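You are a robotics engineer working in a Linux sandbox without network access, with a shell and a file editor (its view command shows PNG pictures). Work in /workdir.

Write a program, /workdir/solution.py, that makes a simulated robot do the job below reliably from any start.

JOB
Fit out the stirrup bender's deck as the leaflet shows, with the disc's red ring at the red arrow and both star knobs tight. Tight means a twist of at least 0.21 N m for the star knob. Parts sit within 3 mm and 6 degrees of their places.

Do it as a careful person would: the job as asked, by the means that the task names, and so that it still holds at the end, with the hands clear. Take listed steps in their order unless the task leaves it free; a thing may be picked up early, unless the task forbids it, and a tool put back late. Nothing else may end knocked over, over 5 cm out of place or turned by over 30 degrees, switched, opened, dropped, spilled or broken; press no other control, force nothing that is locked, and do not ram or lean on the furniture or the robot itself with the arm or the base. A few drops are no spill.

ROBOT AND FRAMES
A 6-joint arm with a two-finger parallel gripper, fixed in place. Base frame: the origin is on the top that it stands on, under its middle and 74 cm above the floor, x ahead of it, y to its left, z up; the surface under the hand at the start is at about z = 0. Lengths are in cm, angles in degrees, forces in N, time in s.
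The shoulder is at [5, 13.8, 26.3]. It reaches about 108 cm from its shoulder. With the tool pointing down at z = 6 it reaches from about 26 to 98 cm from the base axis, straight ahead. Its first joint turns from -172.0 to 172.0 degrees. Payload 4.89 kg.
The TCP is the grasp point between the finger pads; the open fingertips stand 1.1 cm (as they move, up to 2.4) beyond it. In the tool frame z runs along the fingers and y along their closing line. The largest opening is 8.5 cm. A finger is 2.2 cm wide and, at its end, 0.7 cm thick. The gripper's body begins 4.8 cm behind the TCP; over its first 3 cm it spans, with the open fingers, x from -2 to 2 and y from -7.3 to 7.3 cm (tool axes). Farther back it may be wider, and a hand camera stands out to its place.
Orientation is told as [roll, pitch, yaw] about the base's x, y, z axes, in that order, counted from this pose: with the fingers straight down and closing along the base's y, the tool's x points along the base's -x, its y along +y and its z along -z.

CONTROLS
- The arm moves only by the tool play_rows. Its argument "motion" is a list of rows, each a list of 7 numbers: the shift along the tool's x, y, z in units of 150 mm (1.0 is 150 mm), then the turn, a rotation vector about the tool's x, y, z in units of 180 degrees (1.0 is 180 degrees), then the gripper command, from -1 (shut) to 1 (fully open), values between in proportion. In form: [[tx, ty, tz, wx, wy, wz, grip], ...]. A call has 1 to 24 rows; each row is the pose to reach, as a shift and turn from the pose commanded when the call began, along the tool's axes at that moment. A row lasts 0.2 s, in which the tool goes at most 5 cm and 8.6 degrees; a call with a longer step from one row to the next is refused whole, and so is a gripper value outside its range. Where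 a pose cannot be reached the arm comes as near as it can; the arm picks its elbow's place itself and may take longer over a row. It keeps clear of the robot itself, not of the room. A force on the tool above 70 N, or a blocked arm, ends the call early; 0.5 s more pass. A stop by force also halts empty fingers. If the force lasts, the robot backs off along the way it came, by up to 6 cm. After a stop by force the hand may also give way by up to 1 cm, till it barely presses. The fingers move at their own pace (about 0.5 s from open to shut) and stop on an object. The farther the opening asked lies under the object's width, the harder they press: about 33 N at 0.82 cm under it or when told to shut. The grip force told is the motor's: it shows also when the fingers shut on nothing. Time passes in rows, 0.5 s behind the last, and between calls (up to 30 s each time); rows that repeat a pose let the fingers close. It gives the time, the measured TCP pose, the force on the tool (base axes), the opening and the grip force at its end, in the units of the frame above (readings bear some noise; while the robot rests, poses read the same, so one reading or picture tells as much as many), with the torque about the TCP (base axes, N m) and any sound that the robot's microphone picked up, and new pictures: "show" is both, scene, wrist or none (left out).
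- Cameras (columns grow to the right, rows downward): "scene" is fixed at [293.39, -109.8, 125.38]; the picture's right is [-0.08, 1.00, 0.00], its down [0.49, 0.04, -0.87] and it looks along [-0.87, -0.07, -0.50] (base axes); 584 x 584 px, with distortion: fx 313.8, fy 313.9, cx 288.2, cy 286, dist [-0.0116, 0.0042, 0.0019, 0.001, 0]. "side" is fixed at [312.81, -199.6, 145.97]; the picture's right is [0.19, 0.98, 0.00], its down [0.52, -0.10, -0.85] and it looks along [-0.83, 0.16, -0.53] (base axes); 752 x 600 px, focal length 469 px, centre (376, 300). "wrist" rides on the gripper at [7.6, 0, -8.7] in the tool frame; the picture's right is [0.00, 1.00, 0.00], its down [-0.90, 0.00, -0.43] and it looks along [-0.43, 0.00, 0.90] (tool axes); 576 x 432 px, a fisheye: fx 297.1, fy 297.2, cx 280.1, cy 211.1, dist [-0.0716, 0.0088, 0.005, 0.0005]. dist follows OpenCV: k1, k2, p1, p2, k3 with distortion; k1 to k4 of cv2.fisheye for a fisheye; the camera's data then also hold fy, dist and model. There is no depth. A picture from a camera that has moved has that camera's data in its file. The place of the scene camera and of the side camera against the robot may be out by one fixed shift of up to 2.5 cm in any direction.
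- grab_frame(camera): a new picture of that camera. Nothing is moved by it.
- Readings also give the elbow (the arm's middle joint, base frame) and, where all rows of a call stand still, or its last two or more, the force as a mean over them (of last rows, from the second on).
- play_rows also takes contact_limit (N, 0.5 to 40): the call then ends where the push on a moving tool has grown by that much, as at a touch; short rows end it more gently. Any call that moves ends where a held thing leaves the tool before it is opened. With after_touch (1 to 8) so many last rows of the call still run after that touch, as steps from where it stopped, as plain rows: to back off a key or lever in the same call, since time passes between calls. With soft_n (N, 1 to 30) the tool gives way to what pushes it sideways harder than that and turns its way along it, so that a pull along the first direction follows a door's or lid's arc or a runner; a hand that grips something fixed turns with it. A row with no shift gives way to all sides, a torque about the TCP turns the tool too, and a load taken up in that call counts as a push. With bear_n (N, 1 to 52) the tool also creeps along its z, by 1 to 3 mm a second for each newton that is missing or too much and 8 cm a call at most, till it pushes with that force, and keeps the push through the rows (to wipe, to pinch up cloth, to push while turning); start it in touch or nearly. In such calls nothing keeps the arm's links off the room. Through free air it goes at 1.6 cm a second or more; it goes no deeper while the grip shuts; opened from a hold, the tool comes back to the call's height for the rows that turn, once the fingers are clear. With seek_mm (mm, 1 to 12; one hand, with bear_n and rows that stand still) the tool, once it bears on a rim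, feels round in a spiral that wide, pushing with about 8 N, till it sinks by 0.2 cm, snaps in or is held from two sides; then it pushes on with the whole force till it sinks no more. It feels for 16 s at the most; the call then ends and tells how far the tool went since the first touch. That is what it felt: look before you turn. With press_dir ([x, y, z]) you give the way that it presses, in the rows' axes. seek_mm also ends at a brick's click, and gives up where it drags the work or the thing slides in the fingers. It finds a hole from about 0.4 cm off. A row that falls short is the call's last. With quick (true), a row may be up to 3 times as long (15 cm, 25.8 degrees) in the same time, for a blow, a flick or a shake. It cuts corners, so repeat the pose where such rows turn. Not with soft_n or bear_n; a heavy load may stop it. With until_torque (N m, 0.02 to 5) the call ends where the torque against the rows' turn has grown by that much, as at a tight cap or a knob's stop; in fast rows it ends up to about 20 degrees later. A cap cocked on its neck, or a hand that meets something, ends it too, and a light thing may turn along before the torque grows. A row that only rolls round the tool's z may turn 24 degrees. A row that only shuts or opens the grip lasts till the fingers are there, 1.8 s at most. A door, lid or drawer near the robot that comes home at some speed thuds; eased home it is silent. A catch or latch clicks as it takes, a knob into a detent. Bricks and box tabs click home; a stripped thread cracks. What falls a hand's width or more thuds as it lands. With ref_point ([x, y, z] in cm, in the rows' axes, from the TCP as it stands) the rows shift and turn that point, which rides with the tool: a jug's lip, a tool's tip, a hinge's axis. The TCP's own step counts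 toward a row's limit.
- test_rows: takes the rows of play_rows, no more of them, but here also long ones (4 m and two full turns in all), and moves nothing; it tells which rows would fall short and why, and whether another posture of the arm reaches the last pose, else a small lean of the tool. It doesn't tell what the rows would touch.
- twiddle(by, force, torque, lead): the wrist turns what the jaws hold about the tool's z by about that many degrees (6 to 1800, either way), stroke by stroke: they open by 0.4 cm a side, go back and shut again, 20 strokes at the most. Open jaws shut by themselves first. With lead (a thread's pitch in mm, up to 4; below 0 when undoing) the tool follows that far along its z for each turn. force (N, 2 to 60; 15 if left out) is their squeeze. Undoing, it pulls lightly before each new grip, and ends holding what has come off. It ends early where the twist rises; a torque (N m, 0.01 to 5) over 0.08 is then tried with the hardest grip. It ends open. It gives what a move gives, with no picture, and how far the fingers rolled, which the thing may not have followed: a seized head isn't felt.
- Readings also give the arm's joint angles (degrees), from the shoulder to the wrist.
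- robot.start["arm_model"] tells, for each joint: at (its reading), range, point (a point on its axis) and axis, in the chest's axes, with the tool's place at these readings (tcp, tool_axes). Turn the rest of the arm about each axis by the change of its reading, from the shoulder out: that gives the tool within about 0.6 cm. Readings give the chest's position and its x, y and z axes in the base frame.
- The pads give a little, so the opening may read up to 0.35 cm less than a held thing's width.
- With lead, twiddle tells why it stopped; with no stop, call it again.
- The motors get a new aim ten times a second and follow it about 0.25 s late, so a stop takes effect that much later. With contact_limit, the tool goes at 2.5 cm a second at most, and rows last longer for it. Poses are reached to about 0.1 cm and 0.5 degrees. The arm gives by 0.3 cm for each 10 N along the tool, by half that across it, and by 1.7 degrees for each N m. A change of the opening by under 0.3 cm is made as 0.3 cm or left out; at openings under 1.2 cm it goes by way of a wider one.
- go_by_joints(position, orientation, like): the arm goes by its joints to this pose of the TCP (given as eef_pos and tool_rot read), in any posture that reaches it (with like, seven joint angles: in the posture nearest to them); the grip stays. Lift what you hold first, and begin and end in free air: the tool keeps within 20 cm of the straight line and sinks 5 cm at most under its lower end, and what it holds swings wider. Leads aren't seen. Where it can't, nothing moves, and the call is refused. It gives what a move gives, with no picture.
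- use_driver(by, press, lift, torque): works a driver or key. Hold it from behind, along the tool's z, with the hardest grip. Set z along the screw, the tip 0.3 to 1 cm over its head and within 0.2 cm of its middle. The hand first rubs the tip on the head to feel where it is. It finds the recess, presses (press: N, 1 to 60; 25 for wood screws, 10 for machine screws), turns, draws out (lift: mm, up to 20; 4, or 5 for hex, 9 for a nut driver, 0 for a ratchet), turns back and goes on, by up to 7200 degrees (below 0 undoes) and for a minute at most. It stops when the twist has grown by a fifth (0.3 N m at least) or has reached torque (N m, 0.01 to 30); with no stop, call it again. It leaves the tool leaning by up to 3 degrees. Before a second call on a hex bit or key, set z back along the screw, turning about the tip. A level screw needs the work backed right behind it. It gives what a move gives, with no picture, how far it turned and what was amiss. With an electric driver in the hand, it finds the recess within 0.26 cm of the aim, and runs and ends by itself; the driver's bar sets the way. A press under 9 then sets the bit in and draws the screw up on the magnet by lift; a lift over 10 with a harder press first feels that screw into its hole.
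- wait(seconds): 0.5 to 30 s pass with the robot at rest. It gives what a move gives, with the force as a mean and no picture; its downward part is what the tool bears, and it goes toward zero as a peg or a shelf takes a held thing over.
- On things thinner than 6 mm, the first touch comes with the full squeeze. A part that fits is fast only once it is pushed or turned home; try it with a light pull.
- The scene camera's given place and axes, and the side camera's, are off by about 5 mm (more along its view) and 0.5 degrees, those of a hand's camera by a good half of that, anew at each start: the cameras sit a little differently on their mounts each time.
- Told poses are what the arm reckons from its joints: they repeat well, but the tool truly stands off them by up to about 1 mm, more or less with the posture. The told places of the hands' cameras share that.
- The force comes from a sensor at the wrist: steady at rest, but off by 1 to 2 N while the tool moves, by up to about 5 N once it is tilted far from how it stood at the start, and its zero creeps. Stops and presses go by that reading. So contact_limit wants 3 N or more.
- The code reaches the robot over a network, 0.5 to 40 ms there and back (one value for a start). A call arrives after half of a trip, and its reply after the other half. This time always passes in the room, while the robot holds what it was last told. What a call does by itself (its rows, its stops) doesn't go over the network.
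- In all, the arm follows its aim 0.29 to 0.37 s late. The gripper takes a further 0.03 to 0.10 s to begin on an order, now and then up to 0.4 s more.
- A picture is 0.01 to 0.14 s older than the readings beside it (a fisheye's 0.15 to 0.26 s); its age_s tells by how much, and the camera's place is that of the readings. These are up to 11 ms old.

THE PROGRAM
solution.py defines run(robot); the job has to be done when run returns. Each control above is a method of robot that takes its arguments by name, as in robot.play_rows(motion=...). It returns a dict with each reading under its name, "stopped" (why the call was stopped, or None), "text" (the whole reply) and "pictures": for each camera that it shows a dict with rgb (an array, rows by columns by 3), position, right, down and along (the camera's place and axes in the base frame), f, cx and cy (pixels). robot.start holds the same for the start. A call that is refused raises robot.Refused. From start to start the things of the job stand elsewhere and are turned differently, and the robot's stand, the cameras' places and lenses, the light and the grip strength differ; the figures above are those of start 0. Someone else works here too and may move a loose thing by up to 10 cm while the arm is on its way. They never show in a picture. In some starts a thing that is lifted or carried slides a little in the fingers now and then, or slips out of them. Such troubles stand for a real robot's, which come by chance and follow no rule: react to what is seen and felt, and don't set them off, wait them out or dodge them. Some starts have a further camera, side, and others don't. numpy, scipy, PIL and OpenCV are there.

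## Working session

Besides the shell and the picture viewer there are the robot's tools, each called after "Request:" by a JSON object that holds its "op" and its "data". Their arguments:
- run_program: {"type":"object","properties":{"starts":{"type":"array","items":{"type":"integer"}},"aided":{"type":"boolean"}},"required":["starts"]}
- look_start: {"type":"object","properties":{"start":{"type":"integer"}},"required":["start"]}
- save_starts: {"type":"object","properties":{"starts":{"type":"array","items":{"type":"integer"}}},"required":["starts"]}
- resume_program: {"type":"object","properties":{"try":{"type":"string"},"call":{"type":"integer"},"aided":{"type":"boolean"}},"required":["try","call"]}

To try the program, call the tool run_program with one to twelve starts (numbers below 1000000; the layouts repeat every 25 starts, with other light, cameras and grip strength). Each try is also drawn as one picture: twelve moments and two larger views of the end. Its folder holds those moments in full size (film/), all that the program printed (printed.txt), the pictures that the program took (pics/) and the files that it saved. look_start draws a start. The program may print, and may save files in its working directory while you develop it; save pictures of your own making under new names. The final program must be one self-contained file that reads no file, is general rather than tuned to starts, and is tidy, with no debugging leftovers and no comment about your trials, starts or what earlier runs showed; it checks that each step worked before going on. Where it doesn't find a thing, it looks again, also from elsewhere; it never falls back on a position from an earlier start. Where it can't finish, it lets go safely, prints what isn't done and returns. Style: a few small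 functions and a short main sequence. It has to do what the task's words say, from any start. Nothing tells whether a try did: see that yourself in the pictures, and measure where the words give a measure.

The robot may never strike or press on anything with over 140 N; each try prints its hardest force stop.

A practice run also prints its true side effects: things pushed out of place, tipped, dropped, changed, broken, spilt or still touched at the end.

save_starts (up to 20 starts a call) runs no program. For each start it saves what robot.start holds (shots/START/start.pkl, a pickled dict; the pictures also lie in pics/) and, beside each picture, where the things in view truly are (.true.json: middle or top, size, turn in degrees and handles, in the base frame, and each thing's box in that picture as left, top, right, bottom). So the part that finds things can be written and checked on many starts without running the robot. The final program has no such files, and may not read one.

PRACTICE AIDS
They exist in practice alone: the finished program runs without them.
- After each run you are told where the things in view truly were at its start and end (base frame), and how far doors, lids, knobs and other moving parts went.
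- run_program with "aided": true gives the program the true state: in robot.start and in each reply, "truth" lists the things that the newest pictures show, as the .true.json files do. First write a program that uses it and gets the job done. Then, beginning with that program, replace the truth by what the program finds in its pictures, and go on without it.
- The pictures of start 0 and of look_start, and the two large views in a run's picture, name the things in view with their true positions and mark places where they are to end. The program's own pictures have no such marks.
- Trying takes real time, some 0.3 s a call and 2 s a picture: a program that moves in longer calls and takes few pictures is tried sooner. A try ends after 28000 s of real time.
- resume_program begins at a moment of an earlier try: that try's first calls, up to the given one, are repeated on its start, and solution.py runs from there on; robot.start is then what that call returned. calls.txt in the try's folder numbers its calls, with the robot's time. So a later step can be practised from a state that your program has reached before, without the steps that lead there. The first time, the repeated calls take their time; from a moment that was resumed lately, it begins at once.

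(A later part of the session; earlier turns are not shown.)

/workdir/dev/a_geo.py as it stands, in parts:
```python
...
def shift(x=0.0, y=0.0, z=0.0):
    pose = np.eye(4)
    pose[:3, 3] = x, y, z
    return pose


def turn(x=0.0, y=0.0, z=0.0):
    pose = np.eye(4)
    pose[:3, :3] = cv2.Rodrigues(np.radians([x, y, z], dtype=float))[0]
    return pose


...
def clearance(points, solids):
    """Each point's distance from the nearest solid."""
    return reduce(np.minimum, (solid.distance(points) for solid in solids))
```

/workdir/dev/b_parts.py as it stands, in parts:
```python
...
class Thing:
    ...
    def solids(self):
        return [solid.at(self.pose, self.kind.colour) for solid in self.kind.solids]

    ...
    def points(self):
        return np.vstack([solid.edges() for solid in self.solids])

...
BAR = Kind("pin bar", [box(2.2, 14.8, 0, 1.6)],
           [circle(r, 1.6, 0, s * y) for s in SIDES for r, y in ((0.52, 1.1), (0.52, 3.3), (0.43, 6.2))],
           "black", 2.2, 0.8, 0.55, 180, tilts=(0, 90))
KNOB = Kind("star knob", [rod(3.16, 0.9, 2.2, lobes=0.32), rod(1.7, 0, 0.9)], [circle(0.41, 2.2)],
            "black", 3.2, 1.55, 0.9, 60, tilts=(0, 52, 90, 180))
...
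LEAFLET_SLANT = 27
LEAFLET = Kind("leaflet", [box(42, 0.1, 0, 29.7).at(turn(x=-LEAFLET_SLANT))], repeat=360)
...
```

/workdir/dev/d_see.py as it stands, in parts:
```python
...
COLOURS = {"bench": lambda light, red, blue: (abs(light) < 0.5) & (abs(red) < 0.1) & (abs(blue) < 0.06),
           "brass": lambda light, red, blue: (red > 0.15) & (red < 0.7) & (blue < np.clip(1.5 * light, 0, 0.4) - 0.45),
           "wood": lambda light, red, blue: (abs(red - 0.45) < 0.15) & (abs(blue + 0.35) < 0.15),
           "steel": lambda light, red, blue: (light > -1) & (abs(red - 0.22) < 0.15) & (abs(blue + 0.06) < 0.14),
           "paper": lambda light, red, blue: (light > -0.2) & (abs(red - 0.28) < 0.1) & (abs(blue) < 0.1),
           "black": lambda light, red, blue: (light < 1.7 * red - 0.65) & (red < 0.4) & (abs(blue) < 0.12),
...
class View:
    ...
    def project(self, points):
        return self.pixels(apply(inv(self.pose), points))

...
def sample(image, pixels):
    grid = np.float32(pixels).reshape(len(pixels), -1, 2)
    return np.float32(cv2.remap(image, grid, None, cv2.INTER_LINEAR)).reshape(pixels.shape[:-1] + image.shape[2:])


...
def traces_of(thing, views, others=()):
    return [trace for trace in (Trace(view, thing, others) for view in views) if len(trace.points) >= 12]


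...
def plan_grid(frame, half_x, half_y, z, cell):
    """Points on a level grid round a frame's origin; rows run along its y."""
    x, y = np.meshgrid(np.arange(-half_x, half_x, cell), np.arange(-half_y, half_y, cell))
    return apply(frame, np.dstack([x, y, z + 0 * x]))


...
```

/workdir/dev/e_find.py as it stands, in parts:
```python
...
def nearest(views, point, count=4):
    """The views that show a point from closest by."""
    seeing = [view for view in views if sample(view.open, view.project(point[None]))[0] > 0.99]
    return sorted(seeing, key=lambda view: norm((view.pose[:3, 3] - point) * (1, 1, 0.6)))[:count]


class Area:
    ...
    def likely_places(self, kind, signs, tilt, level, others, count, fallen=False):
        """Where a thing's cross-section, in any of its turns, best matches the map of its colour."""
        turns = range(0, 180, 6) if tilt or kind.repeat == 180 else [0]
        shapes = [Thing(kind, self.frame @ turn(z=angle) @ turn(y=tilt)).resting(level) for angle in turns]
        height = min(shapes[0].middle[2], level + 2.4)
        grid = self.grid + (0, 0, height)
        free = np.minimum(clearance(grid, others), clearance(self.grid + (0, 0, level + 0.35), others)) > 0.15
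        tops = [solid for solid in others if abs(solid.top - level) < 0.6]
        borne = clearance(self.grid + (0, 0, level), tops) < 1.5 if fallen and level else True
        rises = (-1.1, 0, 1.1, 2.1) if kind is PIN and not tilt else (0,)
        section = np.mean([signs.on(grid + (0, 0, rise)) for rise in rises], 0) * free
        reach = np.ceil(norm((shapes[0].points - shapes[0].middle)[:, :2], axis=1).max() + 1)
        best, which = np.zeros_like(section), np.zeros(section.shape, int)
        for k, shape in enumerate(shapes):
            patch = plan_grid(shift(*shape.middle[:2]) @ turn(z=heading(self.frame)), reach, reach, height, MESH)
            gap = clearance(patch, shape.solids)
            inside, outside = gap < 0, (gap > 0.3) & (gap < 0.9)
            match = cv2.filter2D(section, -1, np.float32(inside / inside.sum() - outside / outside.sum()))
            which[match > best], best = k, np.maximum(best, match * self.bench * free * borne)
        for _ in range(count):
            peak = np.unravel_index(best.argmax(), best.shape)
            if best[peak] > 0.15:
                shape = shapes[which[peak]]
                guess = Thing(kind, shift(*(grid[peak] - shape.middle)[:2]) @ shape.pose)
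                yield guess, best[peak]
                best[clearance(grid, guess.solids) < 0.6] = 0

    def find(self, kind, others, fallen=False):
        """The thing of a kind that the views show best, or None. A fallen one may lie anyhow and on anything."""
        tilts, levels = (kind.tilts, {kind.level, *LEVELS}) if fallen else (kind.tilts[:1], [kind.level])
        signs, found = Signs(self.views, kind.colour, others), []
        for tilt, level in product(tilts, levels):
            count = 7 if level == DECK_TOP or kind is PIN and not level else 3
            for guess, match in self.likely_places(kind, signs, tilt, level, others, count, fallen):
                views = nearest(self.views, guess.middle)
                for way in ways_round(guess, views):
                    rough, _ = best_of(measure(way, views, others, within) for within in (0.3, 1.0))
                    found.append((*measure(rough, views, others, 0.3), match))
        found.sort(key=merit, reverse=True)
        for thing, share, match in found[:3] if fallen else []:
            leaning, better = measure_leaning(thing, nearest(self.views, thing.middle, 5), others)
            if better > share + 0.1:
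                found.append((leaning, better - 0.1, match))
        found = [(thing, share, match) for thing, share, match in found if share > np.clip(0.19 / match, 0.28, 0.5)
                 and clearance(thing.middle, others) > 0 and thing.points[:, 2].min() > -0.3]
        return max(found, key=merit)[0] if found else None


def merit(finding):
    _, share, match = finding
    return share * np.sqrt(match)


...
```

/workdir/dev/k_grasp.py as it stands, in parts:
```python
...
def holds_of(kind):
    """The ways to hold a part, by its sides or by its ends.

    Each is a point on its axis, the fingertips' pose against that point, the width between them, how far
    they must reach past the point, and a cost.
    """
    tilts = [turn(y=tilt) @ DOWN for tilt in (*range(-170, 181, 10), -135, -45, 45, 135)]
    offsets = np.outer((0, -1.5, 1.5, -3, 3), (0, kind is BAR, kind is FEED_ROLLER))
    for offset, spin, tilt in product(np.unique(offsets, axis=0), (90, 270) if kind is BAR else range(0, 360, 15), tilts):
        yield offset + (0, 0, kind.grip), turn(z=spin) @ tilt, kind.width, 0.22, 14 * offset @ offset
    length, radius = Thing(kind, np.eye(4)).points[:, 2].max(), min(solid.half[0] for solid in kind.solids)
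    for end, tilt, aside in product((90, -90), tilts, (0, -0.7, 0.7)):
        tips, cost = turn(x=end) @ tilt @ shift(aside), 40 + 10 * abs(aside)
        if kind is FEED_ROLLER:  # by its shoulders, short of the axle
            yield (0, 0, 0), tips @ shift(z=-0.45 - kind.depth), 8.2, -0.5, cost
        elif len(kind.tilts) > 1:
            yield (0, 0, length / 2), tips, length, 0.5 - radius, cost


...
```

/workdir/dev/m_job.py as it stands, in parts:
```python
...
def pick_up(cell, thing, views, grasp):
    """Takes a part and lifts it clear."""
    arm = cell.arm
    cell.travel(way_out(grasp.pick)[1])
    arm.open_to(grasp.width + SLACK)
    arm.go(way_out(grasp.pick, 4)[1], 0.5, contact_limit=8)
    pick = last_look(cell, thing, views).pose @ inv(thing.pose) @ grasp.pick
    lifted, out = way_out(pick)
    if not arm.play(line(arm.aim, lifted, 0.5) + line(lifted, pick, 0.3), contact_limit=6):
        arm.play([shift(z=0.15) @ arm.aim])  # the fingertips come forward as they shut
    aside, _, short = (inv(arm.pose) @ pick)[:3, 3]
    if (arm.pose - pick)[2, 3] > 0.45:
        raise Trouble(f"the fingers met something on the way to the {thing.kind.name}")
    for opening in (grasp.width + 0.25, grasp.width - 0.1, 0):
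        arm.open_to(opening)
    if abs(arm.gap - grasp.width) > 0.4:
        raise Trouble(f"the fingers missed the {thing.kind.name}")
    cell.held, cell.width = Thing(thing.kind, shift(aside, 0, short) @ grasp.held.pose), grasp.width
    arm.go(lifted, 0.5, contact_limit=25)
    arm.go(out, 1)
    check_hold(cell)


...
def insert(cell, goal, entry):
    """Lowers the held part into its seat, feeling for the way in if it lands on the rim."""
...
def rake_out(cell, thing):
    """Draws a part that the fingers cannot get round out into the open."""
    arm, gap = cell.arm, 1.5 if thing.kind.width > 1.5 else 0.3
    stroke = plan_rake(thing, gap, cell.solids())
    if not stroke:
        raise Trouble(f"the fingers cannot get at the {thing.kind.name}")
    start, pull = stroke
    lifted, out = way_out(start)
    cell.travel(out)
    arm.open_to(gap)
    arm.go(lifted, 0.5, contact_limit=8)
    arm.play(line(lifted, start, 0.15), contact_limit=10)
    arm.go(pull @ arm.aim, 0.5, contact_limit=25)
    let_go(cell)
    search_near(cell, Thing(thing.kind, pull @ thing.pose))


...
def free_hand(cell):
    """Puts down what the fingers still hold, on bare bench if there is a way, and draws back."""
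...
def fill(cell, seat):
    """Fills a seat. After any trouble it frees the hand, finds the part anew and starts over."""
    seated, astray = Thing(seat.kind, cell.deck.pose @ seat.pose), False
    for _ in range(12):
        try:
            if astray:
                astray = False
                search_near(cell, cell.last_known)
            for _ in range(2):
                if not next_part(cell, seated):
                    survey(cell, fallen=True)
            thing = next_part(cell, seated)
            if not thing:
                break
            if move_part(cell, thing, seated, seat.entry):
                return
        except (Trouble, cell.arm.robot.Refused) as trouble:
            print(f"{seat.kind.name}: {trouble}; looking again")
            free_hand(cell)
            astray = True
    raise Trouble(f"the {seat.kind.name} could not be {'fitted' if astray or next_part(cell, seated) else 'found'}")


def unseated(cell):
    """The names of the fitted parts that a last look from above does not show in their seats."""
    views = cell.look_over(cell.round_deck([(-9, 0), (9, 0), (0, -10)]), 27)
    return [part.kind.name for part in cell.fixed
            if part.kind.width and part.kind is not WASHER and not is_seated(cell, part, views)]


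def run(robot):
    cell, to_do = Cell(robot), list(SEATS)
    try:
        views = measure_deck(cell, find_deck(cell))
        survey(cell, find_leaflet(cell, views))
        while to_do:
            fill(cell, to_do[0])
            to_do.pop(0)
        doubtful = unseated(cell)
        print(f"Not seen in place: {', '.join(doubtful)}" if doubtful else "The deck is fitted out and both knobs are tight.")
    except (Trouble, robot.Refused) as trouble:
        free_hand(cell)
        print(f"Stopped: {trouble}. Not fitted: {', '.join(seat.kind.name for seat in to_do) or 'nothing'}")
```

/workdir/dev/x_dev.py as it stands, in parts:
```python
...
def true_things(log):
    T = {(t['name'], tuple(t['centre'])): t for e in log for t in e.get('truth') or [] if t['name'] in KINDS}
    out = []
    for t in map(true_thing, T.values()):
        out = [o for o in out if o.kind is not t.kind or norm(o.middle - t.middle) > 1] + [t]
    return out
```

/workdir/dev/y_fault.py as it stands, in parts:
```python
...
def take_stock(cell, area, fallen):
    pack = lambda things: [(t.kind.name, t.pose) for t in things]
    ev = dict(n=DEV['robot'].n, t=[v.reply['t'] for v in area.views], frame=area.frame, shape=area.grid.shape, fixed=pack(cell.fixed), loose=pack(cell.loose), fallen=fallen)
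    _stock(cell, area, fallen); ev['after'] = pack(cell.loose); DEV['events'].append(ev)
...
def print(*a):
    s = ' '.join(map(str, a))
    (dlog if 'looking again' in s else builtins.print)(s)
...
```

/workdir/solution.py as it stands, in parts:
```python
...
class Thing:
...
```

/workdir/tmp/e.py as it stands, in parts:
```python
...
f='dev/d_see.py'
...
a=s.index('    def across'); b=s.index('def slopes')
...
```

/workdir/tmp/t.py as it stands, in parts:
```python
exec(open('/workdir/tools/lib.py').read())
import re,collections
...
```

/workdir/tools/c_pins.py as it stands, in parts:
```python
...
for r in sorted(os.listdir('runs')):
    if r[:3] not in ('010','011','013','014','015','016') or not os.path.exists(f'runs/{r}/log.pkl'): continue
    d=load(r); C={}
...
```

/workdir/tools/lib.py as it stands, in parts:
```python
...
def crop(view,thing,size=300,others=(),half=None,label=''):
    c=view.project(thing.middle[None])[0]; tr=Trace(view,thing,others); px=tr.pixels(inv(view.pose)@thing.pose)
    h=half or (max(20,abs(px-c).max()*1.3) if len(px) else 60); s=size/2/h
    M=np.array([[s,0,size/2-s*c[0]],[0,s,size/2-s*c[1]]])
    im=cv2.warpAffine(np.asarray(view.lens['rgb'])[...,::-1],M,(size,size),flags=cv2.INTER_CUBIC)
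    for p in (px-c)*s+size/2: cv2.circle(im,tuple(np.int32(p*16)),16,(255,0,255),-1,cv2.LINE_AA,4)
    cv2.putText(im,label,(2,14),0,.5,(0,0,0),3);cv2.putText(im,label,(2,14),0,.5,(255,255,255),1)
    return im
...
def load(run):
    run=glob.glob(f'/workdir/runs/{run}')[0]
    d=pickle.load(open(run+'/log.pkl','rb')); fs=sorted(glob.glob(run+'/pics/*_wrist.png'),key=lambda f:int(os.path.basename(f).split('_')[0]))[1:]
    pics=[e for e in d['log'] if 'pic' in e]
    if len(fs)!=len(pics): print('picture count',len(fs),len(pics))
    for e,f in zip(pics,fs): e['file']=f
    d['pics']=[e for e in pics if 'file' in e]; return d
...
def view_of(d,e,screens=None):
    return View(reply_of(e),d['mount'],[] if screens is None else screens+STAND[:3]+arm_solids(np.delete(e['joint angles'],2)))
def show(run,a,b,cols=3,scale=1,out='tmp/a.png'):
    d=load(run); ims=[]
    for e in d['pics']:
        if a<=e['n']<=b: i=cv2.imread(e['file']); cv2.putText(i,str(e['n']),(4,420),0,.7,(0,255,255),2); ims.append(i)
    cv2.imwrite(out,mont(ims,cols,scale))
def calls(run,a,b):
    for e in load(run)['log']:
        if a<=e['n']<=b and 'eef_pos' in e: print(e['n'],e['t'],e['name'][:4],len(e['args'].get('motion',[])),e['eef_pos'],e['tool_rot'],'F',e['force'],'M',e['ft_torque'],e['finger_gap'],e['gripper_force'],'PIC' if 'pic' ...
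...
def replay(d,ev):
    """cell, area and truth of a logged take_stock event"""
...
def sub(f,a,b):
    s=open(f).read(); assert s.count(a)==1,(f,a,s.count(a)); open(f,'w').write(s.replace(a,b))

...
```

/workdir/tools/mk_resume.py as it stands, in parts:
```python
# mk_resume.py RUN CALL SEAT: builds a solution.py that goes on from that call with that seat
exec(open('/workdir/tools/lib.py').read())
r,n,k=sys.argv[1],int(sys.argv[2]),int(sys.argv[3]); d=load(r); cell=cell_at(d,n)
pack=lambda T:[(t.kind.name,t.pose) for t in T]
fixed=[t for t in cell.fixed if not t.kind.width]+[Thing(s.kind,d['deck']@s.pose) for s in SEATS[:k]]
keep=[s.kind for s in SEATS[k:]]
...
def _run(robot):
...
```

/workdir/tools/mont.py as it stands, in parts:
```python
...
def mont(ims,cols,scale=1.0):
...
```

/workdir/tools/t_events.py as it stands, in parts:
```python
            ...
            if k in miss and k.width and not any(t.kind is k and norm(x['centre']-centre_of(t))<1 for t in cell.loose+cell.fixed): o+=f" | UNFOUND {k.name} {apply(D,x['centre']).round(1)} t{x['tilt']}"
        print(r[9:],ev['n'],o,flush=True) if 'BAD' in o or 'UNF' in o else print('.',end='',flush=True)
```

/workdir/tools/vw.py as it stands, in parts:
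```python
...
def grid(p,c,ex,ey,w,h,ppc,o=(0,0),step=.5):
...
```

```bash
cd /workdir && sed -i 's/if abs(arm.gap - grasp.width) > 0.4:/if abs(arm.gap - grasp.width) > 0.28:/' dev/m_job.py && cat > tools/v_leaf.py <<'E'
# rectified leaflet of one run per layout
exec(open('/workdir/tools/lib.py').read())
done={}
for r in sorted(os.listdir('runs'),reverse=True):
    if not os.path.exists(f'runs/{r}/log.pkl'): continue
    s=int(r.split('start')[1])
    if s%25 in done: continue
    d=pickle.load(open(f'runs/{r}/log.pkl','rb'))
    if len(d['log'])<40 or r[:3] in('025','026','027','022','015') or d.get('mount') is None: continue
    d=load(r)
    try: P=[p for n,p in d['events'][0]['fixed'] if n=='leaflet'][0] if d.get('events') else [t for t in true_things(d['log']) if t.kind is LEAFLET][0].pose
    except Exception as e: continue
    g=plan_grid(P@turn(x=90-LEAFLET_SLANT)@shift(y=14.85),21,14.85,0,.07)[::-1]; best=(0,None)
    for e in d['pics'][:45]:
        v=view_of(d,e); c=g[::30,::30]; px=v.project(c); vis=sample(v.open,px).mean(); a=cv2.contourArea(cv2.convexHull(np.float32(px.reshape(-1,2))))
        if a*vis**4>best[0]: best=(a*vis**4,v)
    im=np.uint8(sample(np.ascontiguousarray(best[1].lens['rgb']),best[1].project(g)))[...,::-1].copy(); cv2.putText(im,str(s),(4,30),0,1,(0,0,255),2); done[s%25]=im
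pickle.dump(done,open('tmp/leaf.pkl','wb')); print(sorted(done))
cv2.imwrite('tmp/a.png',mont([done[k] for k in sorted(done)],5,.62))
E
python3 tools/v_leaf.py
```

```text
[0, 1, 2, 3, 4, 5, 6, 7, 8, 9, 10, 11, 12, 13, 14, 15, 16, 17, 18, 19, 20, 21, 22, 23, 24]
```

View /workdir/tmp/a.png

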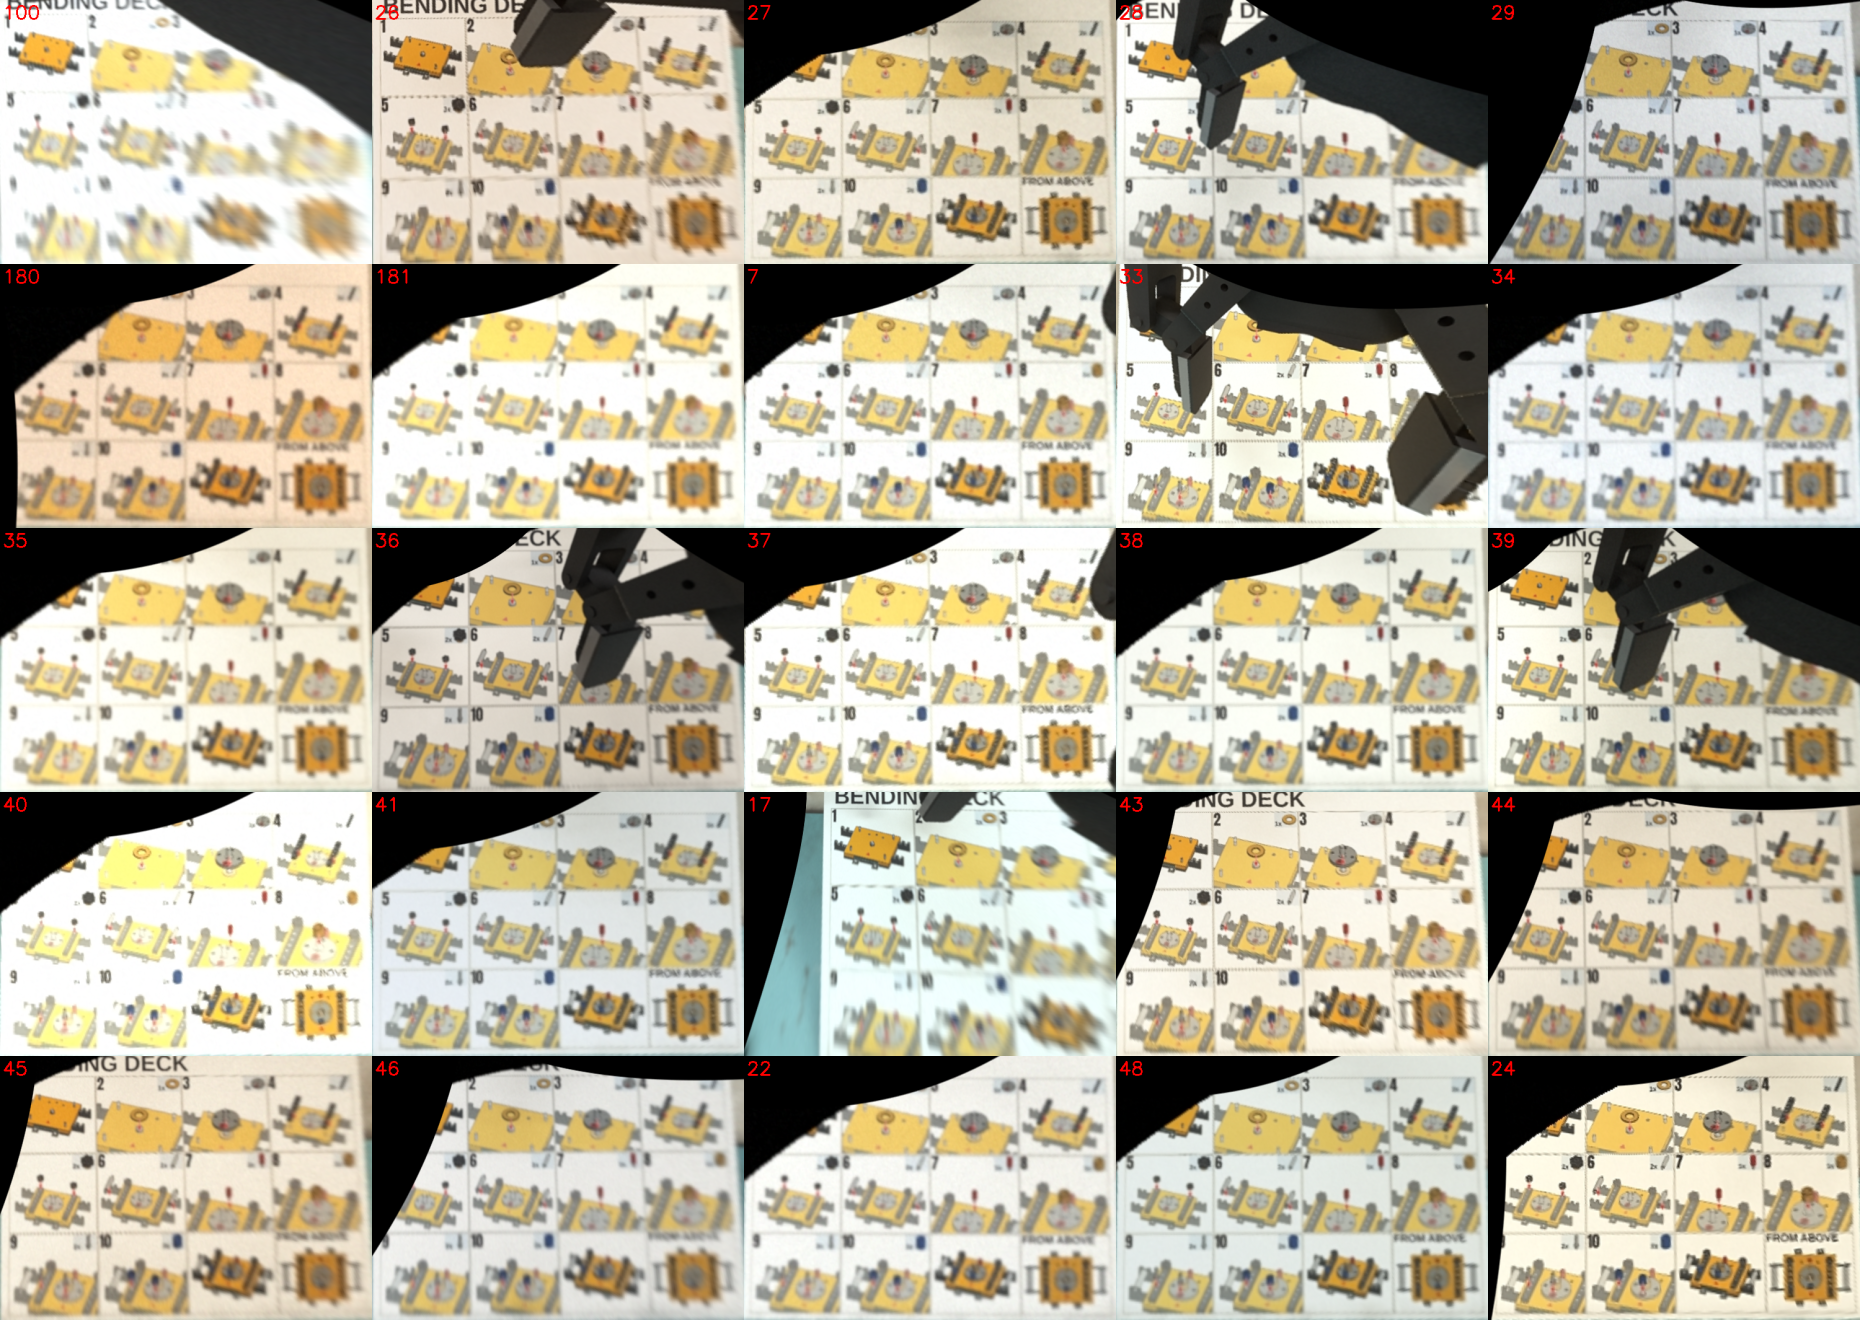

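```bash
cd /workdir && python3 - <<'E'
import pickle,cv2,sys,numpy as np
sys.path.insert(0,'tools'); from mont import mont
D=pickle.load(open('tmp/leaf.pkl','rb')); ref=D[12][330:420,150:300]; ims=[]
for k in sorted(D):
    im=cv2.copyMakeBorder(D[k],0,20,0,0,cv2.BORDER_REPLICATE); f=lambda i:np.float32(i[...,0])-i[...,2]
    r=cv2.matchTemplate(f(im[300:,120:]),f(ref),cv2.TM_CCOEFF_NORMED); y,x=np.unravel_index(r.argmax(),r.shape)
    ims.append(im[300+y:390+y,120+x:270+x].copy())
cv2.imwrite('tmp/a.png',mont(ims,5,1.5))
E
```

```text
(no output)
```

View /workdir/tmp/a.png

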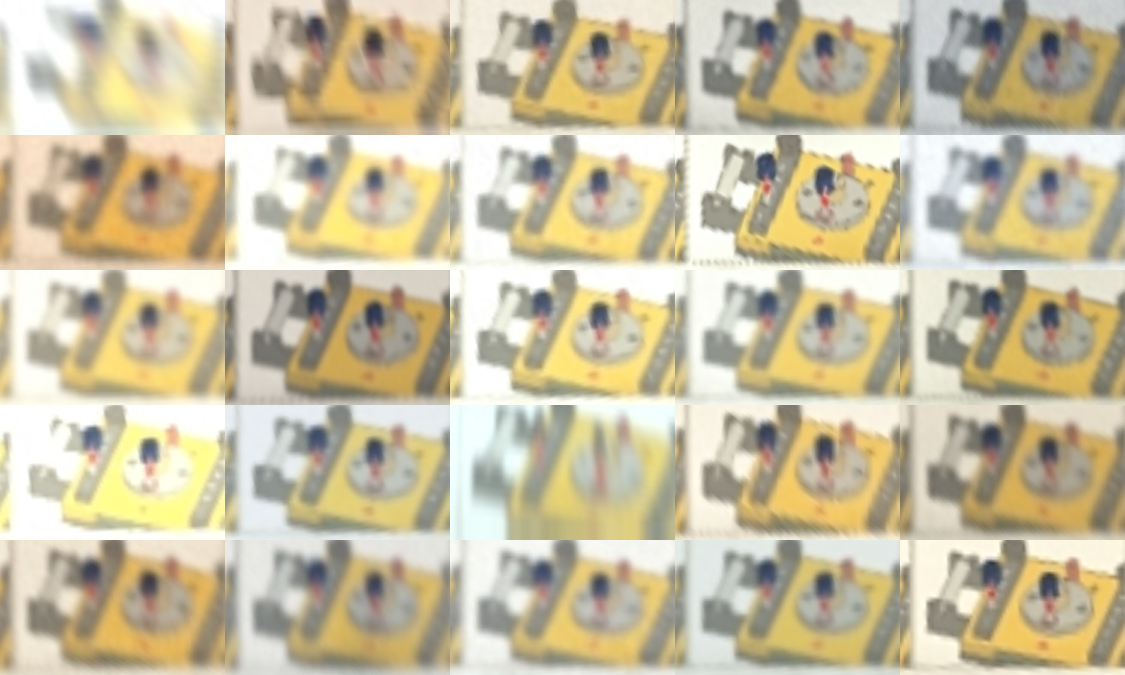

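```bash
cd /workdir; for i in $(seq 57); do pgrep -f t_events >/dev/null || break; sleep 10; done; cat tmp/ev.txt | cut -c1-150 | head -70; pgrep -f t_events
```

```text
26053
26063
26064
```

```bash
cd /workdir && awk 'length>120{print FILENAME":"FNR": "$0}' dev/[a-w]_*.py
```

```text
dev/b_parts.py:83: STAND_BERTH = [box(29.3, 36.8, 6.35, 11, 1, -4.75), rod(22.4, 0, 7.5), rod(19.5, 10, 34, 6)]  # the arm will not enter it
dev/d_see.py:42:         """A bit for each of the COLOURS, told by the logarithms of lightness, redness and blueness against the bench."""
dev/e_find.py:26:         coarse, yes, votes = cv2.resize(grid, None, fx=0.25, fy=0.25, interpolation=cv2.INTER_AREA), 0 * grid[..., 0], 50
dev/k_grasp.py:32:     for offset, spin, tilt in product(np.unique(offsets, axis=0), (90, 270) if kind is BAR else range(0, 360, 15), tilts):
dev/m_job.py:210:     in_the_way = [thing for thing in cell.loose if thing.kind.width and clearance(thing.points, seated.solids).min() < 2]
dev/m_job.py:270:         print(f"Not seen in place: {', '.join(doubtful)}" if doubtful else "The deck is fitted out and both knobs are tight.")
```

```bash
cd /workdir && cat > tmp/ed.py <<'E'
exec(open('/workdir/tools/lib.py').read())
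sub('dev/b_parts.py','  # the arm will not enter it','  # the arm keeps out')
sub('dev/d_see.py','"""A bit for each of the COLOURS, told by the logarithms of lightness, redness and blueness against the bench."""','"""A bit for each of the COLOURS, told by log lightness, redness and blueness against the bench\'s."""')
sub('dev/e_find.py','''        coarse, yes, votes = cv2.resize(grid, None, fx=0.25, fy=0.25, interpolation=cv2.INTER_AREA), 0 * grid[..., 0], 50
''','''        coarse = cv2.resize(grid, None, fx=0.25, fy=0.25, interpolation=cv2.INTER_AREA)
        yes, votes = np.zeros(grid.shape[:2]), 50
''')
sub('dev/k_grasp.py','''    for offset, spin, tilt in product(np.unique(offsets, axis=0), (90, 270) if kind is BAR else range(0, 360, 15), tilts):
''','''    spins = (90, 270) if kind is BAR else range(0, 360, 15)
    for offset, spin, tilt in product(np.unique(offsets, axis=0), spins, tilts):
''')
sub('dev/m_job.py','''    in_the_way = [thing for thing in cell.loose if thing.kind.width and clearance(thing.points, seated.solids).min() < 2]
    return next(iter(in_the_way + [thing for thing in cell.loose[::-1] if thing.kind is seated.kind]), None)
''','''    parts = [thing for thing in cell.loose if thing.kind.width]
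    in_the_way = [part for part in parts if clearance(part.points, seated.solids).min() < 2]
    return next(iter(in_the_way + [part for part in parts[::-1] if part.kind is seated.kind]), None)
''')
sub('dev/m_job.py','''        doubtful = unseated(cell)
        print(f"Not seen in place: {', '.join(doubtful)}" if doubtful else "The deck is fitted out and both knobs are tight.")
    except (Trouble, robot.Refused) as trouble:
        free_hand(cell)
        print(f"Stopped: {trouble}. Not fitted: {', '.join(seat.kind.name for seat in to_do) or 'nothing'}")
''','''        doubtful = ", ".join(unseated(cell))
        print(f"Not seen in place: {doubtful}" if doubtful else "The deck is fitted out and both knobs are tight.")
    except Exception as trouble:
        print(f"Stopped: {trouble}. Not fitted: {', '.join(seat.kind.name for seat in to_do) or 'nothing'}")
        free_hand(cell)
''')
E
python3 tmp/ed.py; for i in $(seq 56); do pgrep -f t_events.py >/dev/null || break; sleep 10; done; cat tmp/o1.txt tmp/o2.txt | cut -c1-150 | head -70
```

```text
...............18 298  | star knob BAD 99.00 t180/None at [35.4 -9.8  0.6]
..18 794  | feed roller ok 0.13 t90/34 | stop peg BAD 1.49 t90/90 at [11.8  1.8  0.7] | UNFOUND stop peg [12.4  1.4  0.7] t90
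.18 934  | centre sleeve ok 0.12 t90/90 | UNFOUND feed roller [23.  17.1  1.8] t34
........19 969  | stop peg ok 0.09 t90/90 | UNFOUND feed roller [14.5 13.2  1.5] t101
19 1080  | centre sleeve ok 0.07 t90/90 | UNFOUND feed roller [14.5 13.2  1.5] t101
19 1111  | centre sleeve ok 0.08 t90/90 | UNFOUND feed roller [14.5 13.2  1.5] t101
19 1139  | centre sleeve ok 0.08 t90/90 | UNFOUND feed roller [14.5 13.2  1.5] t101
19 1169  | centre sleeve ok 0.10 t90/90 | UNFOUND feed roller [14.5 13.2  1.5] t101
19 1211  | centre sleeve ok 0.06 t0/0 | UNFOUND feed roller [14.5 13.2  1.5] t101
.19 1409  | pin roller ok 0.09 t90/90 | UNFOUND feed roller [14.5 13.2  1.5] t101
..................39 721  | stop peg ok 0.11 t0/0 | UNFOUND star knob [-1.2 11.9  1.4] t52
39 838  | star knob ok 0.12 t53/52 | UNFOUND collar pin [-5.1 -1.5  5.3] t94
39 894  | star knob ok 0.11 t52/52 | washer rest BAD 2.36 t0/0 at [-17.    0.4   0.6] | collar pin BAD 13.29 t26/94 at [-18.   -1.3   2.4] | UNFOUND c
39 923  | star knob ok 0.12 t52/52 | UNFOUND collar pin [-5.1 -1.5  5.3] t94
39 966  | collar pin ok 0.06 t94/94 | UNFOUND star knob [-1.2 11.9  1.4] t52
..43 285  | feed roller BAD 1.12 t90/37 at [-12.9   0.3   1. ] | UNFOUND feed roller [-12.8   0.3   2.1] t37
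43 313  | feed roller BAD 1.12 t90/37 at [-12.9   0.2   1. ] | UNFOUND feed roller [-12.8   0.3   2.1] t37
43 341  | feed roller BAD 1.12 t90/37 at [-12.8   0.3   1. ] | UNFOUND feed roller [-12.8   0.3   2.1] t37
43 369  | feed roller BAD 0.43 t77/37 at [-12.7   0.3   1.7]
..43 617  | UNFOUND centre sleeve [-3.9  5.   4.9] t33
.......22 194  | bending disc ok 0.10 t0/0 | UNFOUND collar pin [ 2.5 13.6  0.7] t94
.Traceback (most recent call last):
    m, n = a.shape[-2:]
    ^^^^
ValueError: not enough values to unpack (expected 2, got 0)

During handling of the above exception, another exception occurred:

Traceback (most recent call last):
  File "/workdir/tools/t_events.py", line 3, in <module>
    r,*ns=r.split(':'); d=load(r); D=inv(d['deck'])
                                     ~~~^^^^^^^^^^^
numpy.linalg.LinAlgError: 0-dimensional array given. Array must be at least two-dimensional
.........................40 1031  | collar pin BAD 26.86 t94/0 at [26.1  0.4  0.7] | UNFOUND stop peg [ 4.9 -1.8  3.7] t90 | UNFOUND collar pin [-4.6 
40 1051  | UNFOUND stop peg [ 4.9 -1.8  3.7] t90
40 1071  | UNFOUND stop peg [ 4.9 -1.8  3.7] t90 | UNFOUND collar pin [-4.6  8.1  3.6] t99
40 1091  | UNFOUND stop peg [ 4.9 -1.8  3.7] t90 | UNFOUND collar pin [-4.6  8.1  3.6] t99
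40 1111  | UNFOUND stop peg [ 4.9 -1.8  3.7] t90 | UNFOUND collar pin [-4.6  8.1  3.6] t99
40 1131  | UNFOUND stop peg [ 4.9 -1.8  3.7] t90 | UNFOUND collar pin [-4.6  8.1  3.6] t99
40 1205  | collar pin ok 0.11 t0/0 | UNFOUND stop peg [ 4.9 -1.8  3.7] t90
.40 1361  | stop peg ok 0.02 t90/90 | pin roller BAD 0.73 t90/122 at [-5.2  0.6  4.1]
......5 784  | stop peg ok 0.08 t90/90 | UNFOUND feed roller [27.8 16.9  2.4] t25
5 969  | pin roller ok 0.06 t0/0 | UNFOUND feed roller [27.8 16.9  2.4] t25
5 1006  | pin roller ok 0.05 t90/90 | UNFOUND feed roller [27.8 16.9  2.4] t25
...............46 1100  | UNFOUND collar pin [-3.3 -2.1  7. ] t0
46 1269  | UNFOUND collar pin [-3.3 -2.1  7. ] t0
46 1438  | collar pin BAD 1.75 t94/0 at [ 1.  -2.   5.2] | UNFOUND collar pin [-3.3 -2.1  7. ] t0
46 1456  | UNFOUND collar pin [-3.3 -2.1  7. ] t0
46 1474  | UNFOUND collar pin [-3.3 -2.1  7. ] t0
46 1492  | UNFOUND collar pin [-3.3 -2.1  7. ] t0
46 1510  | collar pin BAD 10.49 t94/0 at [ 7.8 -8.5  1.2] | UNFOUND collar pin [-3.3 -2.1  7. ] t0
46 1528  | collar pin BAD 10.49 t94/0 at [ 7.8 -8.5  1.2] | UNFOUND collar pin [-3.3 -2.1  7. ] t0
46 1546  | UNFOUND collar pin [-3.3 -2.1  7. ] t0
46 1564  | collar pin BAD 10.49 t94/0 at [ 7.8 -8.5  1.2] | UNFOUND collar pin [-3.3 -2.1  7. ] t0
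46 1605  | pin roller ok 0.09 t90/90 | UNFOUND collar pin [-3.3 -2.1  7. ] t0
....16 286  | star knob BAD 99.00 t180/None at [ 23.7 -32.8   0.6]
16 427  | feed roller ok 0.08 t86/12 | UNFOUND feed roller [25.  12.1  1.8] t11
.16 881  | stop peg ok 0.13 t90/90 | UNFOUND feed roller [24.6 16.5  2.1] t12
16 993  | centre sleeve ok 0.06 t90/90 | UNFOUND feed roller [24.6 16.5  2.1] t12
16 1131  | pin roller ok 0.08 t90/90 | UNFOUND feed roller [24.6 16.5  2.1] t12
.....45 336  | UNFOUND star knob [-4.4  4.1  4.1] t180
45 812  | collar pin ok 0.16 t94/94 | UNFOUND star knob [-4.4  4.1  4.1] t180
45 871  | collar pin ok 0.24 t94/94 | UNFOUND star knob [-4.4  4.1  4.1] t180
```

```bash
cd /workdir && sed -i "s/r,\*ns=r.split(':'); d=load(r); D=inv(d\['deck'\])/r,*ns=r.split(':'); d=load(r); D=inv(d['deck']) if d['events'] else 0/; s/print(r\[9:\],ev/print(r[1:3]+'_'+r[9:],ev/" tools/t_events.py; cat > tools/v_found.py <<'E'
# v_found.py RUN:call:name : what find returns
exec(open('/workdir/tools/lib.py').read())
ims=[]; _m=merit; seen=[]
def merit(f): seen.append(f); return _m(f)
for a in sys.argv[1:]:
    r,n,name=a.split(':'); d=load(r); ev=[e for e in d['events'] if e['n']>=int(n)][0]; cell,area,T=replay(d,ev); b=list(cell.loose); take_stock(cell,area,True)
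    for t in cell.loose[len(b):]:
        if name in t.kind.name:
            f=[f for f in seen if f[0] is t][0]; O=cell.solids(but=t); V=nearest(area.views,t.middle)
            print(a,f'share {f[1]:.2f} match {f[2]:.2f}',[len(x.points) for x in traces_of(t,V,O)])
            ims+=[crop(v,t,200,O,half=50,label=a[9:]) for v in V[:2]]
cv2.imwrite('tmp/a.png',mont(ims,6,1))
E
python3 tools/t_why.py 024_start45:336:knob 024_start46:1100:collar; python3 tools/v_found.py 013_start18:298:knob 013_start16:286:knob 024_start46:1438:collar 024_start46:1510:collar 024_start39:894:rest 024_start40:1031:collar
```

```text
024_start45:336:knob [-4.4  4.1  4.1] 180
  at truth share 0.77
024_start46:1100:collar [-3.3 -2.1  7. ] 0
  at truth share 0.57
013_start18:298:knob share 0.79 match 0.40 [98, 109, 116, 89]
013_start16:286:knob share 0.79 match 0.38 [101, 111, 111, 113]
024_start46:1438:collar share 0.48 match 0.41 [57, 50, 73]
024_start46:1510:collar share 0.56 match 0.21 [53, 52, 35]
024_start39:894:rest share 0.72 match 0.36 [42, 35]
024_start40:1031:collar share 0.69 match 0.33 [44, 40]
```

View /workdir/tmp/a.png

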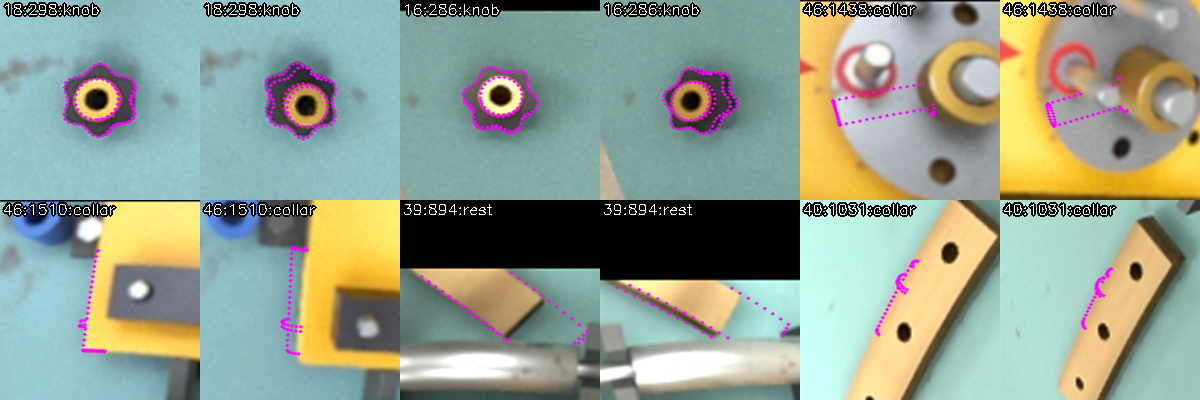

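```bash
cd /workdir && cat > tmp/ed.py <<'E'
exec(open('/workdir/tools/lib.py').read())
sub('dev/e_find.py','''(gap > 0.3) & (gap < 0.9)
''','''(gap > 0.3) & (gap < 0.9)
            if kind is KNOB and tilt == 180:
                inside &= norm(patch - shape.middle, axis=2) > 1  # its boss is of brass
''')
sub('dev/e_find.py','''                 and clearance(thing.middle, others) > 0 and thing.points[:, 2].min() > -0.3]''','''                 and clearance(thing.middle, others) > min(kind.solids[0].half) / 2 and thing.points[:, 2].min() > -0.3]''')
E
python3 tmp/ed.py; python3 tools/t_why.py 024_start39:336:knob 024_start45:336:knob 024_start46:1100:collar 024_start39:721:knob 024_start39:838:collar 024_start40:1051:peg
```

```text
024_start39:336:knob [0.2 8.  4.1] 180
  #0 t0 L0.0 match 0.15 share 0.27 err 3.01
  #0 t0 L3.0 match 0.21 share 0.45 err 0.08
  #3 t52 L0.0 match 0.15 share 0.23 err 3.21
  #0 t52 L3.0 match 0.21 share 0.26 err 0.57
  #0 t90 L3.0 match 0.19 share 0.26 err 0.83
  #0 t180 L3.0 match 0.38 share 0.73 err 0.07
  at truth share 0.72
024_start45:336:knob [-4.4  4.1  4.1] 180
  at truth share 0.77
024_start46:1100:collar [-3.3 -2.1  7. ] 0
  at truth share 0.57
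024_start39:721:knob [-1.2 11.9  1.4] 52
  at truth share 0.44
024_start39:838:collar [-5.1 -1.5  5.3] 94
  #0 t0 L3.0 match 0.52 share 0.21 err 0.10
  #1 t0 L3.0 match 0.27 share 0.21 err 2.22
  #0 t0 L4.5 match 0.27 share 0.22 err 1.54
  #6 t0 L4.5 match 0.24 share 0.20 err 1.88
  #0 t94 L3.0 match 0.30 share 0.30 err 1.65
  #7 t94 L3.0 match 0.17 share 0.29 err 2.48
  #1 t94 L4.5 match 0.47 share 0.27 err 1.61
  #2 t94 L4.5 match 0.33 share 0.27 err 1.73
  #10 t94 L4.5 match 0.19 share 0.33 err 1.74
  at truth share 0.26
024_start40:1051:peg [ 4.9 -1.8  3.7] 90
  at truth share 0.00Traceback (most recent call last):
  File "/workdir/tools/t_why.py", line 17, in <module>
    v=V[0]; L=signs.layers[area.views.index(v)]; p=v.project(c[None])[0]
      ~^^^
IndexError: list index out of range
```

View /workdir/tmp/a.png

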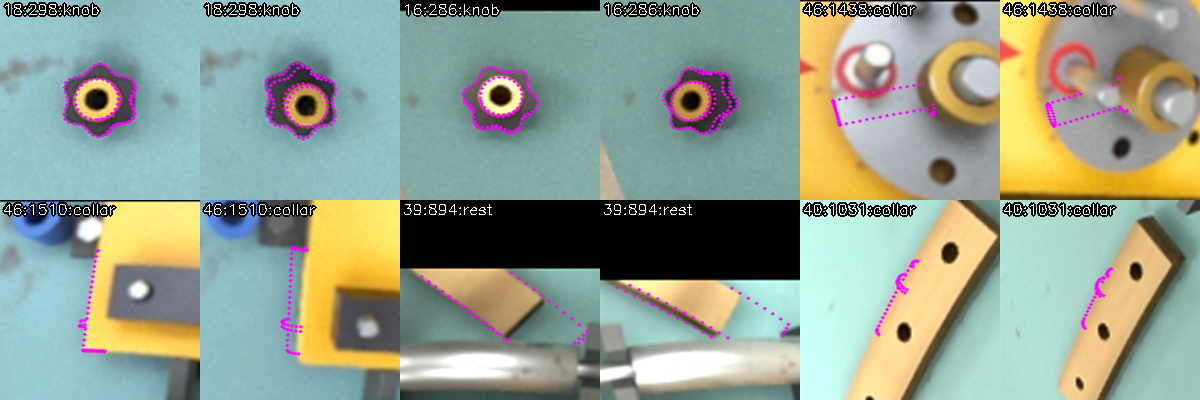

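```bash
cd /workdir && python3 tools/t_why.py 024_start45:308:knob 024_start45:336:knob; python3 -c "
exec(open('/workdir/tools/lib.py').read())
calls('024_start45',313,321)" | cut -c1-150
```

```text
024_start45:308:knob [-4.4  4.1  4.1] 180
  #0 t0 L3.0 match 0.24 share 0.45 err 0.03
  #1 t0 L4.5 match 0.18 share 0.25 err 1.51
  #0 t52 L3.0 match 0.21 share 0.29 err 0.78
  #1 t52 L4.5 match 0.18 share 0.24 err 2.00
  #0 t90 L3.0 match 0.21 share 0.26 err 0.76
  #1 t90 L4.5 match 0.18 share 0.24 err 2.55
  #0 t180 L3.0 match 0.37 share 0.74 err 0.03
  #0 t180 L4.5 match 0.36 share 0.26 err 1.50
  at truth share 0.74
024_start45:336:knob [-4.4  4.1  4.1] 180
  at truth share 0.77
313 489.4 play 6 [31.57, 34.4, 14.47] [0.1, 24.7, 53.4] F [0.6, -1.0, -0.3] M [0.11, 0.09, -0.09] 8.53 0.0  
314 490.9 play 2 [31.58, 34.39, 14.46] [0.1, 24.8, 53.4] F [0.7, -0.7, -0.4] M [0.08, 0.1, -0.09] 1.48 0.0  
315 494.6 play 15 [29.73, 31.94, 7.92] [0.1, 24.8, 53.4] F [0.7, -1.0, 0.5] M [0.16, 0.09, -0.11] 1.48 0.0  
316 496.4 play 11 [29.82, 32.01, 7.65] [0.1, 24.8, 53.4] F [1.0, -0.3, 1.8] M [0.1, 0.08, -0.07] 1.52 0.8  ['stopped in row 6: the force on the tool c
317 501.1 play 20 [35.46, 39.7, 7.62] [0.1, 24.8, 53.4] F [0.5, -1.1, 0.0] M [0.12, 0.06, -0.1] 1.48 0.0  
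318 502.9 play 5 [36.83, 41.62, 7.6] [0.1, 24.8, 53.4] F [0.7, -1.2, -0.5] M [0.1, 0.09, -0.11] 1.48 0.0  
319 504.0 play 2 [36.85, 41.63, 9.12] [0.1, 24.7, 53.4] F [0.8, -0.8, -0.3] M [0.07, 0.12, -0.13] 1.48 0.0  
320 505.7 play 5 [38.01, 43.13, 13.13] [0.1, 24.7, 53.4] F [1.0, -0.6, -0.6] M [0.03, 0.15, -0.13] 1.48 0.0  
321 507.2 play 2 [37.99, 43.15, 13.12] [0.1, 24.7, 53.4] F [1.2, -0.9, -0.7] M [0.06, 0.18, -0.15] 8.48 0.1  
```

View /workdir/tmp/a.png

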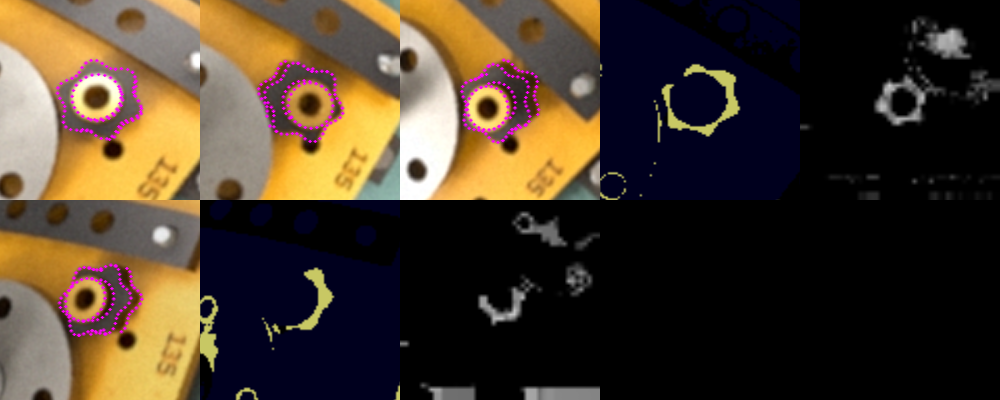

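```bash
cd /workdir && cat > tmp/ed.py <<'E'
exec(open('/workdir/tools/lib.py').read())
sub('dev/m_job.py','Thing(thing.kind, pull @ thing.pose))','Thing(thing.kind, shift(*pull[:3, 3] / 2) @ thing.pose))')
sub('dev/k_grasp.py','''    length, radius = Thing(kind''','''    for spin in spins if kind is KNOB else []:  # by its boss, when it lies on its face
        yield (0, 0, -0.15), turn(z=spin), 1.7, 0.9, 60
    length, radius = Thing(kind''')
sub('dev/e_find.py','''        found = [(thing, share, match) for thing, share, match in found if share > np.clip(0.19 / match, 0.28, 0.5)
                 and clearance(thing.middle, others) > min(kind.solids[0].half) / 2 and thing.points[:, 2].min() > -0.3]''',
'''        found = [(thing, share, match) for thing, share, match in found
                 if share > np.clip(0.19 / match, 0.28, 0.5) and has_room(thing, others)]''')
sub('dev/e_find.py','''def merit(finding):''','''def has_room(thing, others):
    return clearance(thing.middle, others) > min(thing.kind.solids[0].half) / 2 and thing.points[:, 2].min() > -0.3


def merit(finding):''')
E
python3 tmp/ed.py; python3 tools/t_aside.py 024_start45:308:knob; python3 tools/mk_resume.py 024_start45 308 4; sed -i 's/for _ in range(12):/for _ in range(7):/' solution.py; grep -c "fill.*->" <(awk -F'[][]' '$2<=308' runs/024_start45/dev.txt)
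```

```text
024_start45:308:knob [-4.4  4.1  3.6] [29.5 31.6  3.6] t180 clear -0.0 -> ('l0 w1.7 c60 goal t180', array([ 24., -21.,   2.]), np.float64(11.114834694515043)) 29s
  then t90
4
```

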